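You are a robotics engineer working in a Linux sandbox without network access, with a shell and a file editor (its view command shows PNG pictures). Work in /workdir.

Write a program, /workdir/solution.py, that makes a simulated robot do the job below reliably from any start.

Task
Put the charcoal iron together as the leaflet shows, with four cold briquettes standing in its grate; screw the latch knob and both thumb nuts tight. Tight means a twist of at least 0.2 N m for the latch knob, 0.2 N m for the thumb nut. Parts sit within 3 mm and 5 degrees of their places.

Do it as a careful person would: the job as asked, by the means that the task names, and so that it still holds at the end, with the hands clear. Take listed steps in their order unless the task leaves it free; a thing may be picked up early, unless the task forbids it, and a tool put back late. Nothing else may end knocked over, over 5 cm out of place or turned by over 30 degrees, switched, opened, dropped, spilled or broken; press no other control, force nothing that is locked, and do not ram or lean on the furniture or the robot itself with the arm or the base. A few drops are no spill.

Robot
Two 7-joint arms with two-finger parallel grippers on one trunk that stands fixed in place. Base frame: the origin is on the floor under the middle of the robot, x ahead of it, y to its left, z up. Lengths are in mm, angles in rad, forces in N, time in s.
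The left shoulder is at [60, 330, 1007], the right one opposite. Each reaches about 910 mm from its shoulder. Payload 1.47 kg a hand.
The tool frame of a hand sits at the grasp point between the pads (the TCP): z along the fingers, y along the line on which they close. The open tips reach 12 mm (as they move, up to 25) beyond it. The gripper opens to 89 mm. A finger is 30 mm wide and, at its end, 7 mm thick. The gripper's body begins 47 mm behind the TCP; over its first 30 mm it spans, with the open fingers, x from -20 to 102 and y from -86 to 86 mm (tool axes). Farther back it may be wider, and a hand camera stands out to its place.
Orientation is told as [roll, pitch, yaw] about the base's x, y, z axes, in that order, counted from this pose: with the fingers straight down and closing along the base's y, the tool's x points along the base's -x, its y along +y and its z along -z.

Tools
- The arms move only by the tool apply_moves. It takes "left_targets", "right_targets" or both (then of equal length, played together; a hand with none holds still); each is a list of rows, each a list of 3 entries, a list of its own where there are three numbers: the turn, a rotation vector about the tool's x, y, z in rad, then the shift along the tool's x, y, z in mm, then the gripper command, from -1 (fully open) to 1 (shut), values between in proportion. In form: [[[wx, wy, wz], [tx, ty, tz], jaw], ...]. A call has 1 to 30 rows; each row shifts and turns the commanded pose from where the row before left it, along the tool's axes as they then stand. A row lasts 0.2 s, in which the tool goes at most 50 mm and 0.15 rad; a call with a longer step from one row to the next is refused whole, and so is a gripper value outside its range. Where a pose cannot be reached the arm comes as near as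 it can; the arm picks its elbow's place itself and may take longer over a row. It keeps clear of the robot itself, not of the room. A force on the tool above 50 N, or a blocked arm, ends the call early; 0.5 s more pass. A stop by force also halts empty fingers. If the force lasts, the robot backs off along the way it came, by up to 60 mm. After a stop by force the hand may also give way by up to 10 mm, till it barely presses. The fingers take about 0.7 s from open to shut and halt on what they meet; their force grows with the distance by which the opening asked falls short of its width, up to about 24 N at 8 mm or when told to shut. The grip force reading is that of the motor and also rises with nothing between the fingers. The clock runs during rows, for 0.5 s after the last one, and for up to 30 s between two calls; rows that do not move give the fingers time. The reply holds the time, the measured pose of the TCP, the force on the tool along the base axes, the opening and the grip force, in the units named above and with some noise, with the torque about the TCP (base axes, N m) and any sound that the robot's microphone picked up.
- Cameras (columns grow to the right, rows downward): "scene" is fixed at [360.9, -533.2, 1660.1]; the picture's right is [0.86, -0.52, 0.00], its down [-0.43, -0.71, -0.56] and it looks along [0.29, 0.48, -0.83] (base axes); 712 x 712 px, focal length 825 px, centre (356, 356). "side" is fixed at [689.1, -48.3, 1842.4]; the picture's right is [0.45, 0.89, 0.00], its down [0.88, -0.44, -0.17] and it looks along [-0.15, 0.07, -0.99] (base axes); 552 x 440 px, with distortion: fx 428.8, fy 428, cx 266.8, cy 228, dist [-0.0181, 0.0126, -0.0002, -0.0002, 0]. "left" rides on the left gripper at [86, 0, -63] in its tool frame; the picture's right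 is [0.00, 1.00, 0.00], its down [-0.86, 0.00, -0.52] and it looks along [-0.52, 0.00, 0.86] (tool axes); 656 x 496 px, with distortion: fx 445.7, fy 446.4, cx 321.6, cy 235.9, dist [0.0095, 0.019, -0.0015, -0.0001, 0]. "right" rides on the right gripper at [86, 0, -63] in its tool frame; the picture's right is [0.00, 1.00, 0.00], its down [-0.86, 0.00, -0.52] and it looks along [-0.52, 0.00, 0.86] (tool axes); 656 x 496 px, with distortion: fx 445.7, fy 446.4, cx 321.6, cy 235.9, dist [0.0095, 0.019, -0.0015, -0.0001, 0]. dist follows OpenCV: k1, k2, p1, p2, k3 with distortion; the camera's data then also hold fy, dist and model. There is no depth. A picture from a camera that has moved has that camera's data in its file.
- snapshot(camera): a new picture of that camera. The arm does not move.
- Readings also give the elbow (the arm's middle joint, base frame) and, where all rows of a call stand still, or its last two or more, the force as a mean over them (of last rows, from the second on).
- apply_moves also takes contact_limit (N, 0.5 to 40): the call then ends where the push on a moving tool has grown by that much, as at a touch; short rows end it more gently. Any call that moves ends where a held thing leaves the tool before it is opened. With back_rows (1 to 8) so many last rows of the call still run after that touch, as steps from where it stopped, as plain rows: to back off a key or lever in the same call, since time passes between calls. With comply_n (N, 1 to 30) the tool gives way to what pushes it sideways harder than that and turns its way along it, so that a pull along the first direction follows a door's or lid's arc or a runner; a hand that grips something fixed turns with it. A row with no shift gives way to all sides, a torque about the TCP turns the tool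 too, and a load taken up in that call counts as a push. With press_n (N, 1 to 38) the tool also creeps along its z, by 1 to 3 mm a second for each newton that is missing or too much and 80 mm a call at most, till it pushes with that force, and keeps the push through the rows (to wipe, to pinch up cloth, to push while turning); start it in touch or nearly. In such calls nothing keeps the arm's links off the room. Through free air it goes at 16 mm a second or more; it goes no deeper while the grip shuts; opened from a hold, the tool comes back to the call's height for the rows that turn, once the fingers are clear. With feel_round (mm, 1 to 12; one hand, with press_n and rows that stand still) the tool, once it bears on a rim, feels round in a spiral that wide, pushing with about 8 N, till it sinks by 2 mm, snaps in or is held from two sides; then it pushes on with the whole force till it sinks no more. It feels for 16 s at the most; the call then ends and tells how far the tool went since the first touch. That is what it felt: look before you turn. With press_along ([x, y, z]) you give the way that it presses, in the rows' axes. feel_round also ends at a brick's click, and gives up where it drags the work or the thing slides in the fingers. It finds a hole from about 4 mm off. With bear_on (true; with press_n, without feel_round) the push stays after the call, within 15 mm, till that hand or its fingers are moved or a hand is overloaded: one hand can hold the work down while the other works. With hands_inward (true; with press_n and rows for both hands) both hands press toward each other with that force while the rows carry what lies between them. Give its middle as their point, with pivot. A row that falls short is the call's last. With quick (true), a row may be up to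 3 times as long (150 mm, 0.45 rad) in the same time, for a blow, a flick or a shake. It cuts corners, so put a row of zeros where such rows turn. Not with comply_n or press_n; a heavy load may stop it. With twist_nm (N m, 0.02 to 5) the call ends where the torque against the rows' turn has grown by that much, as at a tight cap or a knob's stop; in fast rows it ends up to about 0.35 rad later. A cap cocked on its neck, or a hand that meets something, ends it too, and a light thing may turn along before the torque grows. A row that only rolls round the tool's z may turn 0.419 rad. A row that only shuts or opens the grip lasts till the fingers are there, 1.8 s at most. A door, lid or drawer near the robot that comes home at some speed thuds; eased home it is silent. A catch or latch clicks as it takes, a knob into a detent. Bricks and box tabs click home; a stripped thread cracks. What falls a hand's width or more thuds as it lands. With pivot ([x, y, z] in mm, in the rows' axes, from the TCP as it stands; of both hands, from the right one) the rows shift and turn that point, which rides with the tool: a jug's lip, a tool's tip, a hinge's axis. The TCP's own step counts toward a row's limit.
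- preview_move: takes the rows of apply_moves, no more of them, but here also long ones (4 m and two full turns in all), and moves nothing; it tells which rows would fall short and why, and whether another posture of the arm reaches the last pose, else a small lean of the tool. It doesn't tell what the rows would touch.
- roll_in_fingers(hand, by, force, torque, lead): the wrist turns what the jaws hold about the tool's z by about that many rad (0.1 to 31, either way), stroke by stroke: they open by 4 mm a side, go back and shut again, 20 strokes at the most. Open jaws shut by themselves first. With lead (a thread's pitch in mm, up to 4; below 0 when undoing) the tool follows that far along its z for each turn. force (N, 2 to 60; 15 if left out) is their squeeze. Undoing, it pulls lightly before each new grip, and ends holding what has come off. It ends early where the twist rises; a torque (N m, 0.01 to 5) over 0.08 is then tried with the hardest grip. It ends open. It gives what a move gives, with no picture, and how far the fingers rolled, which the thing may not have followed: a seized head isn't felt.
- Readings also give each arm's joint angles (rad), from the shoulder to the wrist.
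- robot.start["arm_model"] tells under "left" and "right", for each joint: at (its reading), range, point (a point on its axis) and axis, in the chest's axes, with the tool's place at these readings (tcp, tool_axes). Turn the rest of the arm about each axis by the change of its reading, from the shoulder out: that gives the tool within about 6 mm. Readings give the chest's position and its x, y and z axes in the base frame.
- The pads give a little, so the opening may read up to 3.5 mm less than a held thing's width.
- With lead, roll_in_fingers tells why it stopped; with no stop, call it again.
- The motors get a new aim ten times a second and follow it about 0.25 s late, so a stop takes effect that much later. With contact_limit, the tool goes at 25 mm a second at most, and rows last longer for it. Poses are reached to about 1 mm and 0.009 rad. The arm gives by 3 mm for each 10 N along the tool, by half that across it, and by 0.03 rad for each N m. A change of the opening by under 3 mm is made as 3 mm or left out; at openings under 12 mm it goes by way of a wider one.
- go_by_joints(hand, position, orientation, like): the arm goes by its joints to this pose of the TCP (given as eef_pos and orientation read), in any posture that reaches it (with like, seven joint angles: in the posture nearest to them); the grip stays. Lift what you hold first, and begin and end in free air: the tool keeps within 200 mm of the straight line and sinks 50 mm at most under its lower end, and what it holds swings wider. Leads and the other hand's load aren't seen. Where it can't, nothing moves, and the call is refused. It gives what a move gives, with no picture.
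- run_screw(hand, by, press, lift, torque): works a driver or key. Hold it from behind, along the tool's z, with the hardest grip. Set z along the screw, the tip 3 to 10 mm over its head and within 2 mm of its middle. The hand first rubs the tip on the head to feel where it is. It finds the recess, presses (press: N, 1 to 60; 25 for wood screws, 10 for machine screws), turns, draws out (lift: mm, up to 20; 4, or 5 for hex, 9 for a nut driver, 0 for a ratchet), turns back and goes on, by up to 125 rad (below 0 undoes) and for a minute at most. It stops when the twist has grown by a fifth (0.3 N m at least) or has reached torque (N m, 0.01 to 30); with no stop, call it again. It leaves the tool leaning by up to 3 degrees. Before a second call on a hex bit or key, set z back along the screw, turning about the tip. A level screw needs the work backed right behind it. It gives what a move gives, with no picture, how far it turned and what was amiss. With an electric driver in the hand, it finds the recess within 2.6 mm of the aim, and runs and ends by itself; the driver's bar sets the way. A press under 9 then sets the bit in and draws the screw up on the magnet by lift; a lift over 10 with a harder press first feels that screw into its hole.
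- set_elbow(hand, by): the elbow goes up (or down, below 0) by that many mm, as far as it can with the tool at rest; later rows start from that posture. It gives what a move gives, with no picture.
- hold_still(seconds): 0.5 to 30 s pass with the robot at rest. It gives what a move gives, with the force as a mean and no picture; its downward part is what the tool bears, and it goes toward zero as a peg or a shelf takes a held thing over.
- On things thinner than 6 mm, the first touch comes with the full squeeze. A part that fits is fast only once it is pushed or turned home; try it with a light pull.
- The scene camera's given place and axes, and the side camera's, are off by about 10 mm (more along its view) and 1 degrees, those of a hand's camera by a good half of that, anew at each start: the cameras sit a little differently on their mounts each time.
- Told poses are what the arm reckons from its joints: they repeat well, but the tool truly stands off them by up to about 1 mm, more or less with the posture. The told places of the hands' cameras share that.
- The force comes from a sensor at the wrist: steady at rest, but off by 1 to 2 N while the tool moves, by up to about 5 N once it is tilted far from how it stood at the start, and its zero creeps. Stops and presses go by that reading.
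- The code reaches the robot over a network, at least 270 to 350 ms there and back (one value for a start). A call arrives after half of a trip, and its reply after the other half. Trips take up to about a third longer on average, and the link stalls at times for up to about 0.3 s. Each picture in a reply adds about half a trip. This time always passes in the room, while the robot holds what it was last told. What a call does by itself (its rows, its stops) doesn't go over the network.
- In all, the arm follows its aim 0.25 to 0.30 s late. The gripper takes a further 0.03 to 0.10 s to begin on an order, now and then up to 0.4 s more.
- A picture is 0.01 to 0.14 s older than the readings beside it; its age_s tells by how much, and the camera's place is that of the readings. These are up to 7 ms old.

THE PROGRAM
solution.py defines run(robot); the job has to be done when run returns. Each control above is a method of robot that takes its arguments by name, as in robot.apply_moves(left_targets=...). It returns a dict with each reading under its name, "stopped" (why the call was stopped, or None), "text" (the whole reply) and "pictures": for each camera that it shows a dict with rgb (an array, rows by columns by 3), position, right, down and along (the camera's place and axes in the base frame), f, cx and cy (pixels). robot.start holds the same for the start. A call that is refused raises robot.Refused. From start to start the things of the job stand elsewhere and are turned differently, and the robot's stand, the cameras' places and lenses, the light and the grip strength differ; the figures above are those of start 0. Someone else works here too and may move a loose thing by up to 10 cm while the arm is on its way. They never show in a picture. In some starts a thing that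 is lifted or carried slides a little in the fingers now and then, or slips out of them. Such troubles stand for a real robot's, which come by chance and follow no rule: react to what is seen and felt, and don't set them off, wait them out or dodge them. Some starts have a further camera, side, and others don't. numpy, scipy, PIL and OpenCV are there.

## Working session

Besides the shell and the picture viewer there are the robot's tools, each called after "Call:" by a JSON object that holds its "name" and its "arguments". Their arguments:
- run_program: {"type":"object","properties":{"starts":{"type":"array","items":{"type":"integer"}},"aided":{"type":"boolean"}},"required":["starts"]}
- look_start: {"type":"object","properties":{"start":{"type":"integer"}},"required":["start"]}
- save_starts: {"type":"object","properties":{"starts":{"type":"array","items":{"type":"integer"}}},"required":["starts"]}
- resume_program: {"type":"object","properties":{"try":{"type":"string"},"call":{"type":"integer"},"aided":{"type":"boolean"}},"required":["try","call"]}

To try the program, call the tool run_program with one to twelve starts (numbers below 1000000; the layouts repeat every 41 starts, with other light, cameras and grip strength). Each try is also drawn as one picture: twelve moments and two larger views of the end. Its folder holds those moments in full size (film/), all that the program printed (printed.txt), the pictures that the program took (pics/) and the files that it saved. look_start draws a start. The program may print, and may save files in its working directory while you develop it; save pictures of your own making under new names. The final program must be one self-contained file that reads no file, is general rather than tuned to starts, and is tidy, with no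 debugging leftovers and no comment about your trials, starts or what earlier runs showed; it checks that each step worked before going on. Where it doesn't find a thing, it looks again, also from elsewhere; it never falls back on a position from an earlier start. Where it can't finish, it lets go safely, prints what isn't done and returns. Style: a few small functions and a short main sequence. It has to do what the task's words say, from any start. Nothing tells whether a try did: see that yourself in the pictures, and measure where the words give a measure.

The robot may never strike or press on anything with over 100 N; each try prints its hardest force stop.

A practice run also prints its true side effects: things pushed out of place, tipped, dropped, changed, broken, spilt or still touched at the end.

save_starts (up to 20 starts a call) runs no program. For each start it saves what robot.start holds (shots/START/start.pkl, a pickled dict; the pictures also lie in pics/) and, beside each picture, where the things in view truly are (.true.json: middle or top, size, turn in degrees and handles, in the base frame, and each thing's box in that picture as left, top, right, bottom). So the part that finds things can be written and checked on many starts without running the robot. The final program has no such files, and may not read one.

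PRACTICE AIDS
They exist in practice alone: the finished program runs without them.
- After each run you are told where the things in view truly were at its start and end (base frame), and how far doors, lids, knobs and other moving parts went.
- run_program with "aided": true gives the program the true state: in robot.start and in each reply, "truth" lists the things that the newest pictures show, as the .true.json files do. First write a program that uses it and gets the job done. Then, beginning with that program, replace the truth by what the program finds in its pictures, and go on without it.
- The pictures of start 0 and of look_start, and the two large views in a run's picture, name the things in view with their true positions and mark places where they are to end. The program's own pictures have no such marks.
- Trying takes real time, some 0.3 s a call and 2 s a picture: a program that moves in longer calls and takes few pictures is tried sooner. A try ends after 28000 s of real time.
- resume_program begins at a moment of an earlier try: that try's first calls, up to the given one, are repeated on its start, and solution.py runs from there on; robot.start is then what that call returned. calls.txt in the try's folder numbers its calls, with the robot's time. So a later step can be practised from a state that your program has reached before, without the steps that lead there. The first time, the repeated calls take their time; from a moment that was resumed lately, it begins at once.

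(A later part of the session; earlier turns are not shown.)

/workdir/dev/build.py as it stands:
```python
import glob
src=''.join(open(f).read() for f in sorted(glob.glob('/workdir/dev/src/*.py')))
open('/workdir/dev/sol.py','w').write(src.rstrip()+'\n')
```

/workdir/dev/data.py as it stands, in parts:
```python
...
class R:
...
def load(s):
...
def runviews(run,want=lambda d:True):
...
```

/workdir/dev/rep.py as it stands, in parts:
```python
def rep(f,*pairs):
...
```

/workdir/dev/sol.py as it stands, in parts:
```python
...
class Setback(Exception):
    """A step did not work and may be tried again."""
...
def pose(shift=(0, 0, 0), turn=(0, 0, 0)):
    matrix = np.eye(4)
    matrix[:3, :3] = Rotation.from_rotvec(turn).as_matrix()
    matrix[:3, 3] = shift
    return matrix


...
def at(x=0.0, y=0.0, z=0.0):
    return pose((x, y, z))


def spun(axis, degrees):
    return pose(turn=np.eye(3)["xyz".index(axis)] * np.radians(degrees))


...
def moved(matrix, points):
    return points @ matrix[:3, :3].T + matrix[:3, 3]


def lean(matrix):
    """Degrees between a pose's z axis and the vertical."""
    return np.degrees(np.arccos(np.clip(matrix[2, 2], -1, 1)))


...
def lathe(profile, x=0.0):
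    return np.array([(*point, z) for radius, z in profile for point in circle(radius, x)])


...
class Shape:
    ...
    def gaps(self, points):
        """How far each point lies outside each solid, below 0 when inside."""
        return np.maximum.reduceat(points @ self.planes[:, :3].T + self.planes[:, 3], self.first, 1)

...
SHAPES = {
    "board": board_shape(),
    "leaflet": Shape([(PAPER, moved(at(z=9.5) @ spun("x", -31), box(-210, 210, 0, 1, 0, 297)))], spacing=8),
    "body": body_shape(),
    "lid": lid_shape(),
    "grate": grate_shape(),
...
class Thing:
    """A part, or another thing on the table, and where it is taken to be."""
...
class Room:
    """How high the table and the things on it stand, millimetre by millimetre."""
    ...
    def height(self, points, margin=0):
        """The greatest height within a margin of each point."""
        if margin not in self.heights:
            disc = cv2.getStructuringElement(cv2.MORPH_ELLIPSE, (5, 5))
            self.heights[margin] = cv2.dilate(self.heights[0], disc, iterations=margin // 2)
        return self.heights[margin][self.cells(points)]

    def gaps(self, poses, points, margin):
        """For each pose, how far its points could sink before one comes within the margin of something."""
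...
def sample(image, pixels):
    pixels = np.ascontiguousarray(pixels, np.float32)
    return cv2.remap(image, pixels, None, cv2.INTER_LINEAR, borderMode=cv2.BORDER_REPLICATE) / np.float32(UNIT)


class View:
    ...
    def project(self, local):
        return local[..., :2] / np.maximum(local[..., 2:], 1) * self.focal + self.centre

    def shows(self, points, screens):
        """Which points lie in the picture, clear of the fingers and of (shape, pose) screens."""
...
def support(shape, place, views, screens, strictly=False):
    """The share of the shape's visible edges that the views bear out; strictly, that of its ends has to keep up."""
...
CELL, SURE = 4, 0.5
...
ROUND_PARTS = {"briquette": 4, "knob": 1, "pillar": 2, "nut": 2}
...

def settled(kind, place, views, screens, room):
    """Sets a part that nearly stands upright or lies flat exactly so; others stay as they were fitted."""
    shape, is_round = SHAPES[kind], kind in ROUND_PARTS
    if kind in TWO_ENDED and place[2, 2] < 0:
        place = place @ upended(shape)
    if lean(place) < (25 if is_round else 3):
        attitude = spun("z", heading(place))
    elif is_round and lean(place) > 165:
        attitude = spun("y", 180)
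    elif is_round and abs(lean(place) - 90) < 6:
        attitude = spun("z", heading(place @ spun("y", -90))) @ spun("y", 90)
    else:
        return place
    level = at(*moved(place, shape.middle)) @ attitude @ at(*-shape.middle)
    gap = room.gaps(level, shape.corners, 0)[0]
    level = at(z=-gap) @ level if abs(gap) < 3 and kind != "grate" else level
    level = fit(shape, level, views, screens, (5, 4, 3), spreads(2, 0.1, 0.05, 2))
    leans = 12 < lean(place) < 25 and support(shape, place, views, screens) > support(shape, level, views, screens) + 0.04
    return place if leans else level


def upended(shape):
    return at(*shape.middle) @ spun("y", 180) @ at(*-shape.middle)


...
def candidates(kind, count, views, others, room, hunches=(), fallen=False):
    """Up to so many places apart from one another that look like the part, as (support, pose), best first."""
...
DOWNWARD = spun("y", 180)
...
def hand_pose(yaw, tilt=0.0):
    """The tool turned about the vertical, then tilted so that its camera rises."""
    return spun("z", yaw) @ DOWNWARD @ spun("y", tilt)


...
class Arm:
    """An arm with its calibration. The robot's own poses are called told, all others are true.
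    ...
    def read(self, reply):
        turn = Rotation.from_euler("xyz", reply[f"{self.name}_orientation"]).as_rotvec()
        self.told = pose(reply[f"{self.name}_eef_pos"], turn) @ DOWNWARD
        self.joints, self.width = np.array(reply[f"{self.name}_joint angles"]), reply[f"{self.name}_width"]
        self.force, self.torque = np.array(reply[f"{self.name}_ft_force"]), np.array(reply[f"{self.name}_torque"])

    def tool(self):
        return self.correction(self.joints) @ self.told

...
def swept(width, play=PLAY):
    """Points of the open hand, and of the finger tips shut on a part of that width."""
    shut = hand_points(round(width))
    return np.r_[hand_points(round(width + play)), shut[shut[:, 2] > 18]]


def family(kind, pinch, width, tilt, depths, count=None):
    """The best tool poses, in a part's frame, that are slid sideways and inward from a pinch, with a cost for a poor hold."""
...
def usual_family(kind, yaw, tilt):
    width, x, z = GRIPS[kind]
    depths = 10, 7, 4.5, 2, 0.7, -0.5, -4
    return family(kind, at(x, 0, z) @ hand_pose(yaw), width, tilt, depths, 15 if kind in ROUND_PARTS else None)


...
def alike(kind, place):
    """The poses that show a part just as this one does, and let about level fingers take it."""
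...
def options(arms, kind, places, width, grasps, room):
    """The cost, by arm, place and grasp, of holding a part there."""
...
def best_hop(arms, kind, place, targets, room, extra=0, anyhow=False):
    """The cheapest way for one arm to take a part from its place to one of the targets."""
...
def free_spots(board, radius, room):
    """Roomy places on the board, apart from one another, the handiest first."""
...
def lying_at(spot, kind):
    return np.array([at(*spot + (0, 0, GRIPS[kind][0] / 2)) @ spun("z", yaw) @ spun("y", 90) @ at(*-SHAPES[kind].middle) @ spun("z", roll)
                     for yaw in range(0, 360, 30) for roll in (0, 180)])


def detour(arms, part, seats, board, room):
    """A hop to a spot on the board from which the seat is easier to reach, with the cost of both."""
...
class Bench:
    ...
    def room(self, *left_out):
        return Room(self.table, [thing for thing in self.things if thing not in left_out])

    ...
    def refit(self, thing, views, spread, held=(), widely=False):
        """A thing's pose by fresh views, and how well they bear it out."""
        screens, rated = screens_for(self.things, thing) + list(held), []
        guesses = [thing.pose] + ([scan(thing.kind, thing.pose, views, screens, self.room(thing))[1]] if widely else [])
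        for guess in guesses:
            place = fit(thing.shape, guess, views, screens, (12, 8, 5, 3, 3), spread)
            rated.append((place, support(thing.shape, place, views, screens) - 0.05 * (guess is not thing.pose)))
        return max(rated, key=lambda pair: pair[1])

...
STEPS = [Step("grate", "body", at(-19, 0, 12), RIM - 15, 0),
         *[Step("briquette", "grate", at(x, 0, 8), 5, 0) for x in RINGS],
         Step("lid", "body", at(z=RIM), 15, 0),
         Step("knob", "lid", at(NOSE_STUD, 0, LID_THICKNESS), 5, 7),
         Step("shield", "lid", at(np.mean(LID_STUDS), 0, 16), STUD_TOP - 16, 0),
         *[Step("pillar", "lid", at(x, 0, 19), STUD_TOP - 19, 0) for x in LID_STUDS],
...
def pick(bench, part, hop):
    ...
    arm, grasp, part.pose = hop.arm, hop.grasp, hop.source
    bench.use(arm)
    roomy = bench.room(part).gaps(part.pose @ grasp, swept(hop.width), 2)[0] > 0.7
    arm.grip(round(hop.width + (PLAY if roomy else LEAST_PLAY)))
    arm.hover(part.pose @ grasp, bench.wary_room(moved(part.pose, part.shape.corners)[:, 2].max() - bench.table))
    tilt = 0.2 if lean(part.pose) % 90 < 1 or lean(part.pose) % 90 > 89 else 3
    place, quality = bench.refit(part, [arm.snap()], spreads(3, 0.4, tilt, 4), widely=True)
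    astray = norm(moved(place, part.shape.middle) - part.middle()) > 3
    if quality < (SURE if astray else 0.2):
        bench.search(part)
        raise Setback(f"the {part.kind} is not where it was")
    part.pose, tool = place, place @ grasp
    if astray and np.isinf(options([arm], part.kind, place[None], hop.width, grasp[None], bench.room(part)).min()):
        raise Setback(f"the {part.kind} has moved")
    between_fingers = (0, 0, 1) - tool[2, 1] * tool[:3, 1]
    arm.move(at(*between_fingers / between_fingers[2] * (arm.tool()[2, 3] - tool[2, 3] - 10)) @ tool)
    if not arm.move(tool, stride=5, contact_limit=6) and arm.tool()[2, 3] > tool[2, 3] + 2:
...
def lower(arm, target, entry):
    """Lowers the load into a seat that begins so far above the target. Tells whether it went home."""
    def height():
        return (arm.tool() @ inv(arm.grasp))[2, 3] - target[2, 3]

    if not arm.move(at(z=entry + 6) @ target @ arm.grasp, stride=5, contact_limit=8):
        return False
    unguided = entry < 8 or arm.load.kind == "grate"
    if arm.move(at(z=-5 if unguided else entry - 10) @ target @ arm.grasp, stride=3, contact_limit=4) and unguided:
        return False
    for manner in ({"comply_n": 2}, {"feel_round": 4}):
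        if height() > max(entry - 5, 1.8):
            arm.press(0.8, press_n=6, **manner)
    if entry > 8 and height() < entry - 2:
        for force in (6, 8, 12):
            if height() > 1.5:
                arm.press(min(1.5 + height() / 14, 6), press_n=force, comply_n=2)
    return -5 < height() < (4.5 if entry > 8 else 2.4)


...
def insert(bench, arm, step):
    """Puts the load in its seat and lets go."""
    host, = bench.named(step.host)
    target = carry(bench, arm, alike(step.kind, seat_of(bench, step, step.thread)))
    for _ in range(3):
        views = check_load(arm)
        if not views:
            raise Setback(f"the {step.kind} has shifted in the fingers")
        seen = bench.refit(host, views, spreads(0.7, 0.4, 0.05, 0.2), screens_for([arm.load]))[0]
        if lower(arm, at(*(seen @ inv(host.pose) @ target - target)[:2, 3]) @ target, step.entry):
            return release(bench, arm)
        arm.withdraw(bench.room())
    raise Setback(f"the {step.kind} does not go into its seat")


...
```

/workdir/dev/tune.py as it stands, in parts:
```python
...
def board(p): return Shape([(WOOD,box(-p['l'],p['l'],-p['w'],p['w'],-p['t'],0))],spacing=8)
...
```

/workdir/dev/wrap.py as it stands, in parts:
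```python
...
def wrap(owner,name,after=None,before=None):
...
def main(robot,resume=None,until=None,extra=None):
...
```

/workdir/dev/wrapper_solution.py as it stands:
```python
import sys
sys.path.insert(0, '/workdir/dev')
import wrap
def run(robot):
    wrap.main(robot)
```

```bash
cd /workdir/dev; cat > n5.py <<'EOF'
import pickle,glob,numpy as np
np.set_printoptions(precision=2,suppress=True,linewidth=200)
O=sum((pickle.load(open(f,'rb')) for f in glob.glob('/tmp/n4_*.pkl')),[])
print(len(O))
for nm,i in(('ptp',7),('step',8)):
  for q in (25,50):
    print(nm,q)
    for lo,hi in((0,125),(125,200),(200,290),(290,380)):
        for inv in(0,1):
            S=[o for o in O if lo<=o[3]<hi and (o[2]>90)==inv]
            x=np.array([np.percentile(o[i],q) for o in S])
            if len(x): print('  ',lo,hi,inv,len(x),np.percentile(x,[50,90,97,99,100]) if not inv else (x,[o[1] for o in S]), [(S[k][0],S[k][1],round(S[k][6],2)) for k in np.argsort(-x)[:3]] if not inv else '')
EOF
python3 n5.py
```

```text
1706
ptp 25
   0 125 0 75 [0.04 0.07 0.08 0.1  0.11] [('026_start17', 88, np.float64(0.51)), ('031_start103', 109, np.float64(0.62)), ('031_start99', 95, np.float64(0.48))]
   125 200 0 194 [0.03 0.05 0.07 0.08 0.08] [('038_start174', 87, np.float64(0.71)), ('031_start86', 94, np.float64(0.63)), ('039_start213', 102, np.float64(0.59))]
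   125 200 1 3 (array([0.31, 0.31, 0.31], dtype=float32), [109, 110, 113]) 
   200 290 0 552 [0.03 0.05 0.06 0.07 0.08] [('039_start221', 45, np.float64(0.7)), ('027_start10', 42, np.float64(0.41)), ('031_start99', 67, np.float64(0.58))]
   200 290 1 5 (array([0.13, 0.17, 0.1 , 0.18, 0.09], dtype=float32), [108, 111, 112, 114, 115]) 
   290 380 0 875 [0.04 0.06 0.07 0.08 0.16] [('032_start132', 110, np.float64(0.15)), ('032_start132', 51, np.float64(0.19)), ('039_start207', 27, np.float64(0.63))]
   290 380 1 2 (array([0.14, 0.23], dtype=float32), [103, 105]) 
ptp 50
   0 125 0 75 [0.05 0.1  0.13 0.14 0.16] [('027_start15', 95, np.float64(0.54)), ('026_start17', 88, np.float64(0.51)), ('031_start103', 109, np.float64(0.62))]
   125 200 0 194 [0.04 0.09 0.1  0.12 0.17] [('026_start26', 109, np.float64(0.72)), ('039_start220', 103, np.float64(0.61)), ('039_start221', 111, np.float64(0.76))]
   125 200 1 3 (array([0.51, 0.47, 0.39], dtype=float32), [109, 110, 113]) 
   200 290 0 552 [0.04 0.07 0.09 0.1  0.32] [('032_start132', 42, np.float64(0.2)), ('032_start132', 95, np.float64(0.19)), ('032_start126', 37, np.float64(0.49))]
   200 290 1 5 (array([0.23, 0.24, 0.2 , 0.24, 0.14], dtype=float32), [108, 111, 112, 114, 115]) 
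   290 380 0 875 [0.05 0.07 0.09 0.13 0.55] [('032_start132', 51, np.float64(0.19)), ('032_start132', 110, np.float64(0.15)), ('032_start132', 108, np.float64(0.15))]
   290 380 1 2 (array([0.19, 0.34], dtype=float32), [103, 105]) 
step 25
   0 125 0 75 [0.02 0.04 0.05 0.05 0.06] [('031_start103', 108, np.float64(0.52)), ('026_start21', 93, np.float64(0.51)), ('027_start15', 95, np.float64(0.54))]
   125 200 0 194 [0.01 0.03 0.03 0.04 0.05] [('039_start220', 103, np.float64(0.61)), ('039_start213', 103, np.float64(0.48)), ('026_start17', 43, np.float64(0.44))]
   125 200 1 3 (array([0.28, 0.28, 0.19], dtype=float32), [109, 110, 113]) 
   200 290 0 552 [0.02 0.03 0.04 0.04 0.05] [('027_start10', 42, np.float64(0.41)), ('031_start92', 42, np.float64(0.55)), ('031_start92', 33, np.float64(0.65))]
   200 290 1 5 (array([0.09, 0.13, 0.08, 0.11, 0.07], dtype=float32), [108, 111, 112, 114, 115]) 
   290 380 0 875 [0.03 0.04 0.04 0.05 0.09] [('032_start132', 51, np.float64(0.19)), ('032_start132', 110, np.float64(0.15)), ('032_start132', 35, np.float64(0.17))]
   290 380 1 2 (array([0.09, 0.15], dtype=float32), [103, 105]) 
step 50
   0 125 0 75 [0.03 0.05 0.06 0.07 0.07] [('027_start15', 95, np.float64(0.54)), ('026_start21', 93, np.float64(0.51)), ('031_start103', 108, np.float64(0.52))]
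   125 200 0 194 [0.02 0.03 0.04 0.05 0.07] [('026_start26', 109, np.float64(0.72)), ('039_start220', 103, np.float64(0.61)), ('032_start131', 111, np.float64(0.59))]
   125 200 1 3 (array([0.4 , 0.45, 0.32], dtype=float32), [109, 110, 113]) 
   200 290 0 552 [0.03 0.04 0.05 0.05 0.24] [('032_start132', 42, np.float64(0.2)), ('032_start132', 95, np.float64(0.19)), ('027_start10', 42, np.float64(0.41))]
   200 290 1 5 (array([0.16, 0.2 , 0.16, 0.16, 0.11], dtype=float32), [108, 111, 112, 114, 115]) 
   290 380 0 875 [0.03 0.04 0.05 0.06 0.24] [('032_start132', 51, np.float64(0.19)), ('032_start132', 110, np.float64(0.15)), ('032_start132', 75, np.float64(0.2))]
   290 380 1 2 (array([0.11, 0.21], dtype=float32), [103, 105]) 
```

```bash
cd /workdir/dev; cat rep.py; python3 - <<'EOF'
from rep import rep
rep(4,'''def settled(kind, place, views, screens, room):''','''def boss_shows(place, views, screens):
    """Whether the views show the ring of the boss on top of a level nut, which then lies upside down."""
    circles, steps = moved(place, SHAPES["nut"].middle) + lathe([(radius, 7) for radius in np.linspace(5.5, 10.5, 11)]), [0]
    for view in views:
        shades = sample(view.contrast, view.project(moved(inv(view.pose), circles)).reshape(11, -1, 2))
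        steps.extend(norm(shades[2:] - shades[:-2], axis=2).max(0)[view.shows(circles, screens).reshape(11, -1).all(0)])
    return np.median(steps) > 0.095


def settled(kind, place, views, screens, room):''',
'''    leans = 12 < lean(place) < 25''','''    if kind == "nut" and abs(level[2, 2]) > 0.9 and boss_shows(level, views, screens) != (level[2, 2] < 0):
        level = level @ upended(shape)
    leans = 12 < lean(place) < 25''')
rep(7,'''            rated.append((place, support(thing.shape, place, views, screens) - 0.05 * (guess is not thing.pose)))''',
'''            quality = support(thing.shape, place, views, screens, widely and thing.kind not in ROUND_PARTS)
            rated.append((place, quality - 0.05 * (guess is not thing.pose)))''')
rep(8,'''    if quality < (SURE if astray else 0.2):''','''    if quality < (SURE if astray else 0.2 if part.kind in ROUND_PARTS else 0.3):''',
'''    for manner in ({"comply_n": 2}, {"feel_round": 4}):
        if height() > max(entry - 5, 1.8):''','''    for leeway, manner in ((1.8, {"comply_n": 2}), (2.4, {"feel_round": 4})):
        if height() > max(entry - 5, leeway):''',
'''            raise Setback(f"the {step.kind} has shifted in the fingers")
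''','''            raise Setback(f"the {step.kind} has shifted in the fingers")
        if step.kind == "nut" and boss_shows(arm.load.pose, views, []):
            raise Setback("the nut is upside down")
''')
EOF
cat > n6.py <<'EOF'
"offline: search for the inverted nut, and the plan for it"
from c1 import *
V=list(runviews('039_start214',lambda d:d['k'] in(103,104,105,108,109,110)))
th=V[0].things;room=Room(th[0].pose[2,3]-12,th)
print([t.kind for t in th])
c=candidates('nut',1,V[:3],th,room,[at(472,211,752)],True)
print([(q,moved(p,SHAPES['nut'].middle),lean(p)) for q,p in c])
for v in V[4:]: print(v.k,boss_shows(v.tool@inv(v.d['load'][1]),[v],[]))
D=pickle.load(open('/workdir/runs/039_start214/views.pkl','rb'));r=R();r.start=D['start'];arms=[Arm(r,n) for n in('left','right')]
part=Thing('nut',c[0][1]);lid=[t for t in th if t.kind=='lid'][0];seats=alike('nut',lid.pose@STEPS[-1].seat@at(z=7))
for k in range(3):
    h=best_hop(arms,'nut',part.pose,seats,room);print('direct',h.cost)
    if h.cost<16: break
    h=detour(arms,part,seats,th[0].pose,room);print('detour',h.cost,h.arm and (h.arm.name,lean(h.source@h.grasp@DOWNWARD),lean(h.target@h.grasp@DOWNWARD),lean(h.target),h.target[:3,3],h.grasp[:3,3]))
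    if not h.arm: break
    part.pose=h.target
EOF
time python3 n6.py; sed -n 833,866p ../runs/039_start214/log.txt | cut -c1-200
```

```text
def rep(f,*pairs):
    f='/workdir/dev/src/'+[x for x in sorted(__import__('os').listdir('/workdir/dev/src')) if x.startswith(str(f))][0]
    s=open(f).read()
    for a,b in zip(pairs[::2],pairs[1::2]):
        assert s.count(a)==1,(s.count(a),a)
        s=s.replace(a,b)
    open(f,'w').write(s)
    exec(open('/workdir/dev/build.py').read())
['board', 'body', 'leaflet', 'grate', 'briquette', 'briquette', 'briquette', 'briquette', 'lid', 'knob', 'shield', 'pillar', 'pillar', 'handle', 'nut']
[(np.float64(0.7483472072851153), array([511.46, 194.88, 758.53]), np.float64(179.9998745969549))]
109 True
110 True
direct inf
detour inf None
[671 1410s] > pick nut left cost3.7 w27 at[472.  211.3 758.5] lean0 grasp[-6.   0.  31.3] tilt-15
[672 1414s]  . go_by r 0  p [ 299.6 -480.3 1089.7] w 88.9 F [ 0.3 -0.3 -0.5] Tz 0.02 G 0.1   
[673 1416s]  . apply l 2  p [ 300.5  480.3 1089.8] w 38.0 F [-0.7 -0.5  0.3] Tz -0.01 G 0.0   
[674 1418s]  . go_by l 0  p [474.2 216.8 861.1] w 38.0 F [-0.5 -0.6  0.5] Tz 0.01 G 0.1   
[676 1419s]  . snap left 102
[676 1419s]  = refit nut q0.68 moved [-0.1 -0.5 -0. ] est[471.9 210.8 758.5] lean0.0 err[-0.1 -1.2 -0.5] tilt0
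[677 1421s]  . apply l 1  p [473.6 216.5 851.1] w 38.0 F [-0.1  0.   0. ] Tz 0.01 G 0.1   
[678 1424s]  . apply l 14 {'contact_limit': 6} p [473.8 216.5 782.7] w 38.0 F [-0.4 -0.4  0. ] Tz 0.02 G 0.1   
[679 1426s]  . apply l 2  p [474.1 216.8 782.7] w 27.4 F [-0.7 -0.2  0.1] Tz 0.02 G 20.8   
[680 1428s]  . apply l 7  p [474.1 217.6 867.1] w 0.0 F [-0.2 -0.1  0. ] Tz 0.01 G 16.7 STOP stopped in row 7 (left hand): the held thing left the tool; the commanded pose is now the measured one  
[680 1428s] ! SETBACK pick the nut slipped out
[680 1428s] ==== STEP 12 nut try 1 real 2208
[680 1428s] > recover 
[681 1430s]  . apply l 5  p [473.8 217.8 917.5] w 0.0 F [-0.3 -0.6 -0.1] Tz 0.0 G 16.1   
[681 1430s]  > search 
[682 1432s]   . apply l 2  p [473.9 217.6 917.3] w 88.9 F [-0.4 -0.6  0. ] Tz 0.0 G 0.1   
[683 1434s]   . go_by l 0  p [486.1 257.8 998.7] w 88.9 F [-0.5 -0.4  0. ] Tz -0.03 G 0.0   
[685 1435s]   . snap left 103
[686 1438s]   . go_by l 0  p [496.3 215.2 995.7] w 88.9 F [-0.5 -0.5  0.5] Tz -0.01 G 0.0   
[687 1440s]   . go_by l 0  p [506.1 177.  998.4] w 88.9 F [-0.6 -0.3  0.5] Tz -0.02 G 0.0   
[689 1442s]   . snap left 104
[690 1445s]   . go_by l 0  p [467.1 188.2 995.8] w 88.9 F [-0.1 -0.1 -0.2] Tz -0.01 G 0.1   
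[691 1447s]   . go_by l 0  p [426.  199.9 997.8] w 88.9 F [-0.1 -0.2  0. ] Tz 0.0 G 0.1   
[693 1448s]   . snap left 105
[693 1448s]   = candidates nut [(0.75, '[511.5 194.9 758.5]', 0)]
[693 1448s] > check_iron 
[694 1452s]  . go_by l 0  p [432.5  42.7 996.3] w 88.9 F [-0.2 -0.5  0.3] Tz -0.01 G 0.0   
[696 1453s]  . snap left 106
[697 1456s]  . go_by l 0  p [462.7  36.4 995. ] w 88.9 F [-0.4 -0.2  0.2] Tz -0.01 G 0.1   
[698 1458s]  . go_by l 0  p [489.6  27.2 997. ] w 88.9 F [-0.8  0.   0.4] Tz -0.01 G 0.1   
[700 1459s]  . snap left 107
[700 1459s]  = refit lid q0.67 moved [-0.  -0.  -0.2] est[465.4  50.2 870.7] lean0.3 err[-0.6 -0.8 -0.3] tilt0 dyaw-0.0
[700 1459s] > pick nut left cost3.7 w27 at[511.5 194.9 758.5] lean0 grasp[-7.   0.  32.1] tilt-0
[701 1463s]  . apply l 2  p [489.4  27.3 997. ] w 38.4 F [-0.8 -0.1  0.2] Tz 0.0 G 0.1   
real	0m6.988s
user	0m7.726s
sys	0m0.191s
```

```bash
cd /workdir/dev; cat > n7.py <<'EOF'
from c1 import *
v,=runviews('039_start214',lambda d:d['k']==105)
th=v.things;room=Room(th[0].pose[2,3]-12,th);board=th[0].pose
D=pickle.load(open('/workdir/runs/039_start214/views.pkl','rb'));r=R();r.start=D['start'];arms=[Arm(r,n) for n in('left','right')]
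sh=SHAPES['nut'];src=alike('nut',at(511.5,194.9,board[2,3])@upended(sh))
spots=free_spots(board,sh.radius,room);lying=np.concatenate([lying_at(s,'nut') for s in spots[:4]])
print(np.array(spots[:4]))
width,_,grasps,_=usual_family('nut',0,60);onward=options(arms,'nut',lying,width,grasps,room).min((0,2)).reshape(-1,2).min(1).repeat(2);print('onward',np.sort(onward)[::8])
for count in(15,None):
  for tilt in(120,-120,135,-135,143,-143,150,-150,157,-157,165,-165,180):
    f=family('nut',at(0,0,9)@hand_pose(0),27,tilt,(10,7,4.5,2,.7,-.5,-4),count)
    a=options(arms,'nut',src,27,f.grasps,room).min(1);b=(options(arms,'nut',lying,27,f.grasps,room)+onward[:,None]).min(1)
    t=a+b+f.costs;print(count,tilt,len(f.grasps),a.min().round(1),b.min().round(1),t.min().round(1),f.costs[t.min(0).argmin()].round(1))
EOF
time python3 n7.py
```

```text
[[ 355.11  -30.74  751.68]
 [ 325.12   44.27  751.62]
 [ 385.09 -105.75  751.75]
 [ 565.1   -45.79  751.73]]
onward [0.05 0.34 0.57 0.7  0.94 1.05 1.68 4.27  inf  inf  inf  inf]
15 120 15 inf 0.4 inf 0.7
15 -120 15 inf 0.6 inf 0.7
15 135 15 inf 0.5 inf 0.7
15 -135 15 inf 0.7 inf 0.7
15 143 15 inf 0.4 inf 0.7
15 -143 15 inf 5.6 inf 0.7
15 150 15 inf 0.3 inf 0.7
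15 -150 15 inf inf inf 0.7
15 157 15 inf 1.8 inf 0.7
15 -157 15 inf inf inf 0.7
15 165 15 7.6 inf inf 0.7
15 -165 15 7.6 inf inf 0.7
15 180 15 4.1 inf inf 0.8
None 120 25 inf 0.4 inf 0.7
None -120 25 inf 0.6 inf 0.7
None 135 25 inf 0.5 inf 0.7
None -135 25 inf 0.7 inf 0.7
None 143 25 inf 0.4 inf 0.7
None -143 25 inf 5.6 inf 0.7
None 150 25 inf 0.3 inf 0.7
None -150 25 inf inf inf 0.7
None 157 25 inf 1.8 inf 0.7
None -157 25 inf inf inf 0.7
None 165 25 7.6 inf inf 0.7
None -165 25 7.6 inf inf 0.7
None 180 26 1.0 inf inf 0.8
real	0m6.594s
user	0m7.328s
sys	0m0.120s
```

```bash
cd /workdir/dev; cat >> n7.py <<'EOF'
print('board',board[2,3],room.height(np.array([511.5,194.9,0])))
for tilt in (150,157):
    for depths in ((10,7,4.5,2,.7,-.5,-4),(-1.5,-2.5)):
        f=family('nut',at(0,0,9)@hand_pose(0),27,tilt,depths,None)
        for g,c in zip(f.grasps,f.costs):
            tools=src@g;l=(inv(at(0,0,9)@hand_pose(0)@spun('y',tilt))@g)[:3,3]+(0,0,tip(27))
            gap=room.gaps(tools,swept(27,LEAST_PLAY),0).max()
            if gap>-3: print(tilt,l,c.round(1),gap.round(1),options(arms,'nut',src,27,g[None],room).min().round(1))
EOF
sed -i 's/^for count in(15,None):/for count in():/' n7.py; time python3 n7.py
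```

```text
[[ 355.11  -30.74  751.68]
 [ 325.12   44.27  751.62]
 [ 385.09 -105.75  751.75]
 [ 565.1   -45.79  751.73]]
onward [0.05 0.34 0.57 0.7  0.94 1.05 1.68 4.27  inf  inf  inf  inf]
board 751.6413185163672 751.539
150 [ 0.   0.  -0.5] 2.9 -2.2 inf
157 [-0.  0.  2.] 2.0 -2.8 inf
157 [-0.   0.   0.7] 2.4 -1.6 inf
157 [-0.   0.  -0.5] 2.9 -0.5 inf
real	0m1.704s
user	0m2.455s
sys	0m0.128s
```

```bash
cd /workdir/dev; python3 - <<'EOF'
from rep import rep
rep(6,'''120, -120, 135, -135], [0]''','''120, -120, 135, -135, 165], [0]''',
'''    return np.array([at(*spot + (0, 0, GRIPS[kind][0] / 2)) @ spun("z", yaw) @ spun("y", 90) @ at(*-SHAPES[kind].middle) @ spun("z", roll)
                     for yaw in range(0, 360, 30) for roll in (0, 180)])''',
'''    """Poses of a round part on its side. A nut that is turned over is let go short of that, and rocks onto its rim."""
    lying = spun("y", 98 if kind == "nut" else 90) @ at(*-SHAPES[kind].middle)
    return np.array([at(*spot) @ at(z=GRIPS[kind][0] / 2) @ spun("z", yaw) @ lying @ spun("z", roll)
                     for yaw in range(0, 360, 30) for roll in (0, 180)])''')
EOF
sed -i 's/    part.pose=h.target/    part.pose=settled("nut",h.target@spun("y",0),[],[],room) if 0 else at(*moved(h.target,SHAPES["nut"].middle))@spun("z",heading(h.target@spun("y",-90)))@spun("y",90)@at(*-SHAPES["nut"].middle)/' n6.py; time python3 n6.py
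```

```text
['board', 'body', 'leaflet', 'grate', 'briquette', 'briquette', 'briquette', 'briquette', 'lid', 'knob', 'shield', 'pillar', 'pillar', 'handle', 'nut']
[(np.float64(0.7483472072851153), array([511.46, 194.88, 758.53]), np.float64(179.9998745969549))]
109 True
110 True
direct inf
detour inf None
real	0m7.456s
user	0m8.174s
sys	0m0.140s
```

```bash
cd /workdir/dev; cat > n8.py <<'EOF'
from c1 import *
v,=runviews('039_start214',lambda d:d['k']==105)
th=v.things;room=Room(th[0].pose[2,3]-12,th);board=th[0].pose
D=pickle.load(open('/workdir/runs/039_start214/views.pkl','rb'));r=R();r.start=D['start'];arms=[Arm(r,n) for n in('left','right')]
sh=SHAPES['nut'];src=alike('nut',at(511.5,194.9,board[2,3])@upended(sh))
spots=free_spots(board,sh.radius,room)
for pitch in (90,94,98,102):
  lying=np.array([at(*s)@at(z=13.5)@spun('z',y)@spun('y',pitch)@at(*-sh.middle)@spun('z',r) for s in spots[:4] for y in range(0,360,30) for r in(0,180)])
  width,_,grasps,_=usual_family('nut',0,60);onward=options(arms,'nut',lying,width,grasps,room).min((0,2)).reshape(-1,2).min(1).repeat(2);print(pitch,'onward',np.sort(onward)[::8])
  for tilt in(157,160,162,165,-165):
    f=usual_family('nut',0,tilt)
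    a=options(arms,'nut',src,27,f.grasps,room).min(1);b=(options(arms,'nut',lying,27,f.grasps,room)).min(1)
    t=a+b+f.costs;print('  ',tilt,len(f.grasps),a.min().round(1),b.min().round(1),t.min().round(1),f.costs[t.min(0).argmin()].round(1))
EOF
time python3 n8.py
```

```text
90 onward [0.05 0.34 0.57 0.7  0.94 1.05 1.68 4.27  inf  inf  inf  inf]
   157 15 inf 1.0 inf 0.7
   160 15 18.6 1.2 inf 0.7
   162 15 12.6 2.5 inf 0.7
   165 15 7.6 3.0 inf 0.7
   -165 15 7.6 inf inf 0.7
94 onward [ 0.31  0.57  0.67  0.89  1.1   1.43  4.5  17.08   inf   inf   inf   inf]
   157 15 inf 0.2 inf 0.7
   160 15 18.6 0.3 inf 0.7
   162 15 12.6 1.1 inf 0.7
   165 15 7.6 1.2 inf 0.7
   -165 15 7.6 inf inf 0.7
98 onward [ 0.33  0.61  0.7   0.89  1.15  1.5  17.11   inf   inf   inf   inf   inf]
   157 15 inf 0.2 inf 0.7
   160 15 18.6 0.2 42.7 2.8
   162 15 12.6 0.2 inf 0.7
   165 15 7.6 1.0 inf 0.7
   -165 15 7.6 inf inf 0.7
102 onward [0.35 0.65 0.85 0.95 1.32 1.95  inf  inf  inf  inf  inf  inf]
   157 15 inf 0.2 inf 0.7
   160 15 18.6 0.2 38.8 2.8
   162 15 12.6 0.2 36.7 2.8
   165 15 7.6 0.2 inf 0.7
   -165 15 7.6 inf inf 0.7
real	0m4.932s
user	0m5.634s
sys	0m0.123s
```

```bash
cd /workdir/dev; python3 - <<'EOF'
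s=open('n8.py').read()
s=s.replace("(90,94,98,102)","(98,101,104,107)").replace("at(z=13.5)","at(z=-moved(spun('y',pitch)@at(*-sh.middle),sh.corners)[:,2].min())").replace("(157,160,162,165,-165)","(162,165,168,171,174)")
open('n8.py','w').write(s)
EOF
time python3 n8.py
```

```text
98 onward [ 0.33  0.61  0.71  0.89  1.16  1.51 17.11   inf   inf   inf   inf   inf]
   162 15 12.6 0.2 29.9 2.8
   165 15 7.6 1.0 32.4 2.8
   168 15 4.8 1.2 inf 0.7
   171 15 4.3 2.5 inf 0.7
   174 15 4.2 10.0 21.9 2.7
101 onward [0.34 0.65 0.84 0.94 1.19 1.58  inf  inf  inf  inf  inf  inf]
   162 15 12.6 0.2 22.6 2.8
   165 15 7.6 0.2 22.2 2.8
   168 15 4.8 1.0 27.2 2.8
   171 15 4.3 1.2 29.3 2.8
   174 15 4.2 2.5 13.7 2.7
104 onward [0.36 0.68 0.88 0.98 1.35 2.78  inf  inf  inf  inf  inf  inf]
   162 15 12.6 0.2 19.5 2.8
   165 15 7.6 0.2 16.4 2.8
   168 15 4.8 0.2 18.0 2.8
   171 15 4.3 1.0 24.8 2.8
   174 15 4.2 1.2 12.3 2.7
107 onward [0.42 0.78 0.96 1.1  1.71  inf  inf  inf  inf  inf  inf  inf]
   162 15 12.6 0.2 17.1 2.8
   165 15 7.6 0.2 14.1 2.8
   168 15 4.8 0.2 13.2 2.8
   171 15 4.3 0.2 16.9 2.8
   174 15 4.2 1.0 12.1 2.7
real	0m6.149s
user	0m6.894s
sys	0m0.099s
```

```bash
cd /workdir/dev; python3 - <<'EOF'
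from rep import rep
rep(6,'''135, -135, 165], [0]''','''135, -135, 165, 174], [0]''',
'''    lying = spun("y", 98 if kind == "nut" else 90) @ at(*-SHAPES[kind].middle)
    return np.array([at(*spot) @ at(z=GRIPS[kind][0] / 2) @ spun("z", yaw) @ lying @ spun("z", roll)
                     for yaw in range(0, 360, 30) for roll in (0, 180)])''',
'''    lying = spun("y", 104 if kind == "nut" else 90) @ at(*-SHAPES[kind].middle)
    lying[2, 3] -= moved(lying, SHAPES[kind].corners)[:, 2].min()
    return np.array([at(*spot) @ spun("z", yaw) @ lying @ spun("z", roll) for yaw in range(0, 360, 30) for roll in (0, 180)])''')
EOF
time python3 n6.py; ls ../runs/039_start214/; sed -n 678,684p ../runs/039_start214/calls.txt | cut -c1-200
```

```text
['board', 'body', 'leaflet', 'grate', 'briquette', 'briquette', 'briquette', 'briquette', 'lid', 'knob', 'shield', 'pillar', 'pillar', 'handle', 'nut']
[(np.float64(0.7483472072851153), array([511.46, 194.88, 758.53]), np.float64(179.9998745969549))]
109 True
110 True
direct inf
detour 51.537964426193355 ('left', np.float64(15.000114612183395), np.float64(60.99999999999997), np.float64(104.0), array([381.69, -99.86, 768.23]), array([  6.62,   0.  , -15.7 ]))
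direct 6.790171188395032
calls.txt
film
film.png
log.txt
miss.txt
pics
printed.txt
solution.py
state0.pkl
state1.pkl
state10.pkl
state11.pkl
state12.pkl
state2.pkl
state3.pkl
state4.pkl
state5.pkl
state6.pkl
state7.pkl
state8.pkl
state9.pkl
views.pkl
678 1424.3 s apply_moves
679 1425.8 s apply_moves
680 1428.3 s apply_moves
681 1430.3 s apply_moves
682 1432.3 s apply_moves
683 1434.0 s go_by_joints
684 1435.3 s hold_still
real	0m10.163s
user	0m10.826s
sys	0m0.189s
```

```bash
cd /workdir/dev; python3 - <<'EOF'
from rep import rep
rep(6,'onward + 20)','onward + 10)')
EOF
cat > /workdir/solution.py <<'EOF'
import sys, pickle
sys.path.insert(0, '/workdir/dev')
import wrap
def run(robot):
    if robot.start['time'] < 1:
        return wrap.main(robot)
    s = pickle.load(open('/workdir/runs/039_start214/state12.pkl', 'rb'))
    s['reply'] = {k: v for k, v in robot.start.items() if k not in ('pictures', 'truth')}
    for a in s['arms']:
        del a['aim'], a['opening']
    pickle.dump(s, open('/tmp/state12.pkl', 'wb'))
    wrap.main(robot, resume='/tmp/state12.pkl')
EOF
```

```text
(no output)
```

Call:
{"name": "resume_program", "arguments": {"try": "039_start214", "call": 681, "aided": true}}

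```text
start 214: the program ran to its end; ended at 1884 s after 205 calls; force stops 0; side effects: none; picture: runs/040_start214/film.png
truly, at the start (base frame, mm): fire grate middle [322.0, 339.0, 775.0], turned 116.0 degrees; charcoal briquette middle [590.0, 305.0, 772.0], turned 94.0 degrees; charcoal briquette middle [464.0, 349.0, 772.0], turned 22.0 degrees; charcoal briquette middle [603.0, 79.0, 772.0], turned 57.0 degrees; charcoal briquette middle [268.0, 103.0, 754.0], turned 92.0 degrees; iron lid middle [323.0, -285.0, 801.0], turned -114.0 degrees; heat shield middle [505.0, -240.0, 762.0], turned -90.0 degrees; handle pillar middle [499.0, 392.0, 774.0], turned -80.0 degrees; handle pillar middle [355.0, 200.0, 774.0], turned -93.0 degrees; wooden handle middle [571.0, -263.0, 763.0], turned 88.0 degrees; latch knob middle [569.0, -60.0, 766.0], turned -168.0 degrees; thumb nut middle [588.0, -113.0, 759.0], turned 39.0 degrees; thumb nut middle [472.0, 212.0, 759.0], turned 64.0 degrees; charcoal iron middle [465.0, 52.0, 794.0], turned -90.0 degrees; iron parts board middle [460.0, 50.0, 752.0], turned -90.0 degrees; iron leaflet middle [789.0, 64.0, 873.0], turned -96.0 degrees
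truly, at the end (base frame, mm): fire grate middle [466.0, 69.0, 787.0], turned -90.0 degrees; charcoal briquette middle [467.0, 143.0, 792.0], turned -174.0 degrees; charcoal briquette middle [467.0, 107.0, 792.0], turned -14.0 degrees; charcoal briquette middle [466.0, 36.0, 792.0], turned 58.0 degrees; charcoal briquette middle [465.0, -2.0, 792.0], turned 101.0 degrees; iron lid middle [466.0, 51.0, 871.0], turned -90.0 degrees; heat shield middle [466.0, 81.0, 839.0], turned -90.0 degrees; handle pillar middle [466.0, 16.0, 863.0], turned -7.0 degrees; handle pillar middle [466.0, 146.0, 863.0], turned 40.0 degrees; wooden handle middle [466.0, 80.0, 897.0], turned 90.0 degrees; latch knob middle [465.0, -38.0, 843.0], turned -177.0 degrees; thumb nut middle [466.0, 146.0, 915.0], turned 35.0 degrees; thumb nut middle [466.0, 16.0, 915.0], turned 4.0 degrees
Setback: the nut is not where it was.
The iron is put together.
calls 876 robot 1884s real 763s
```

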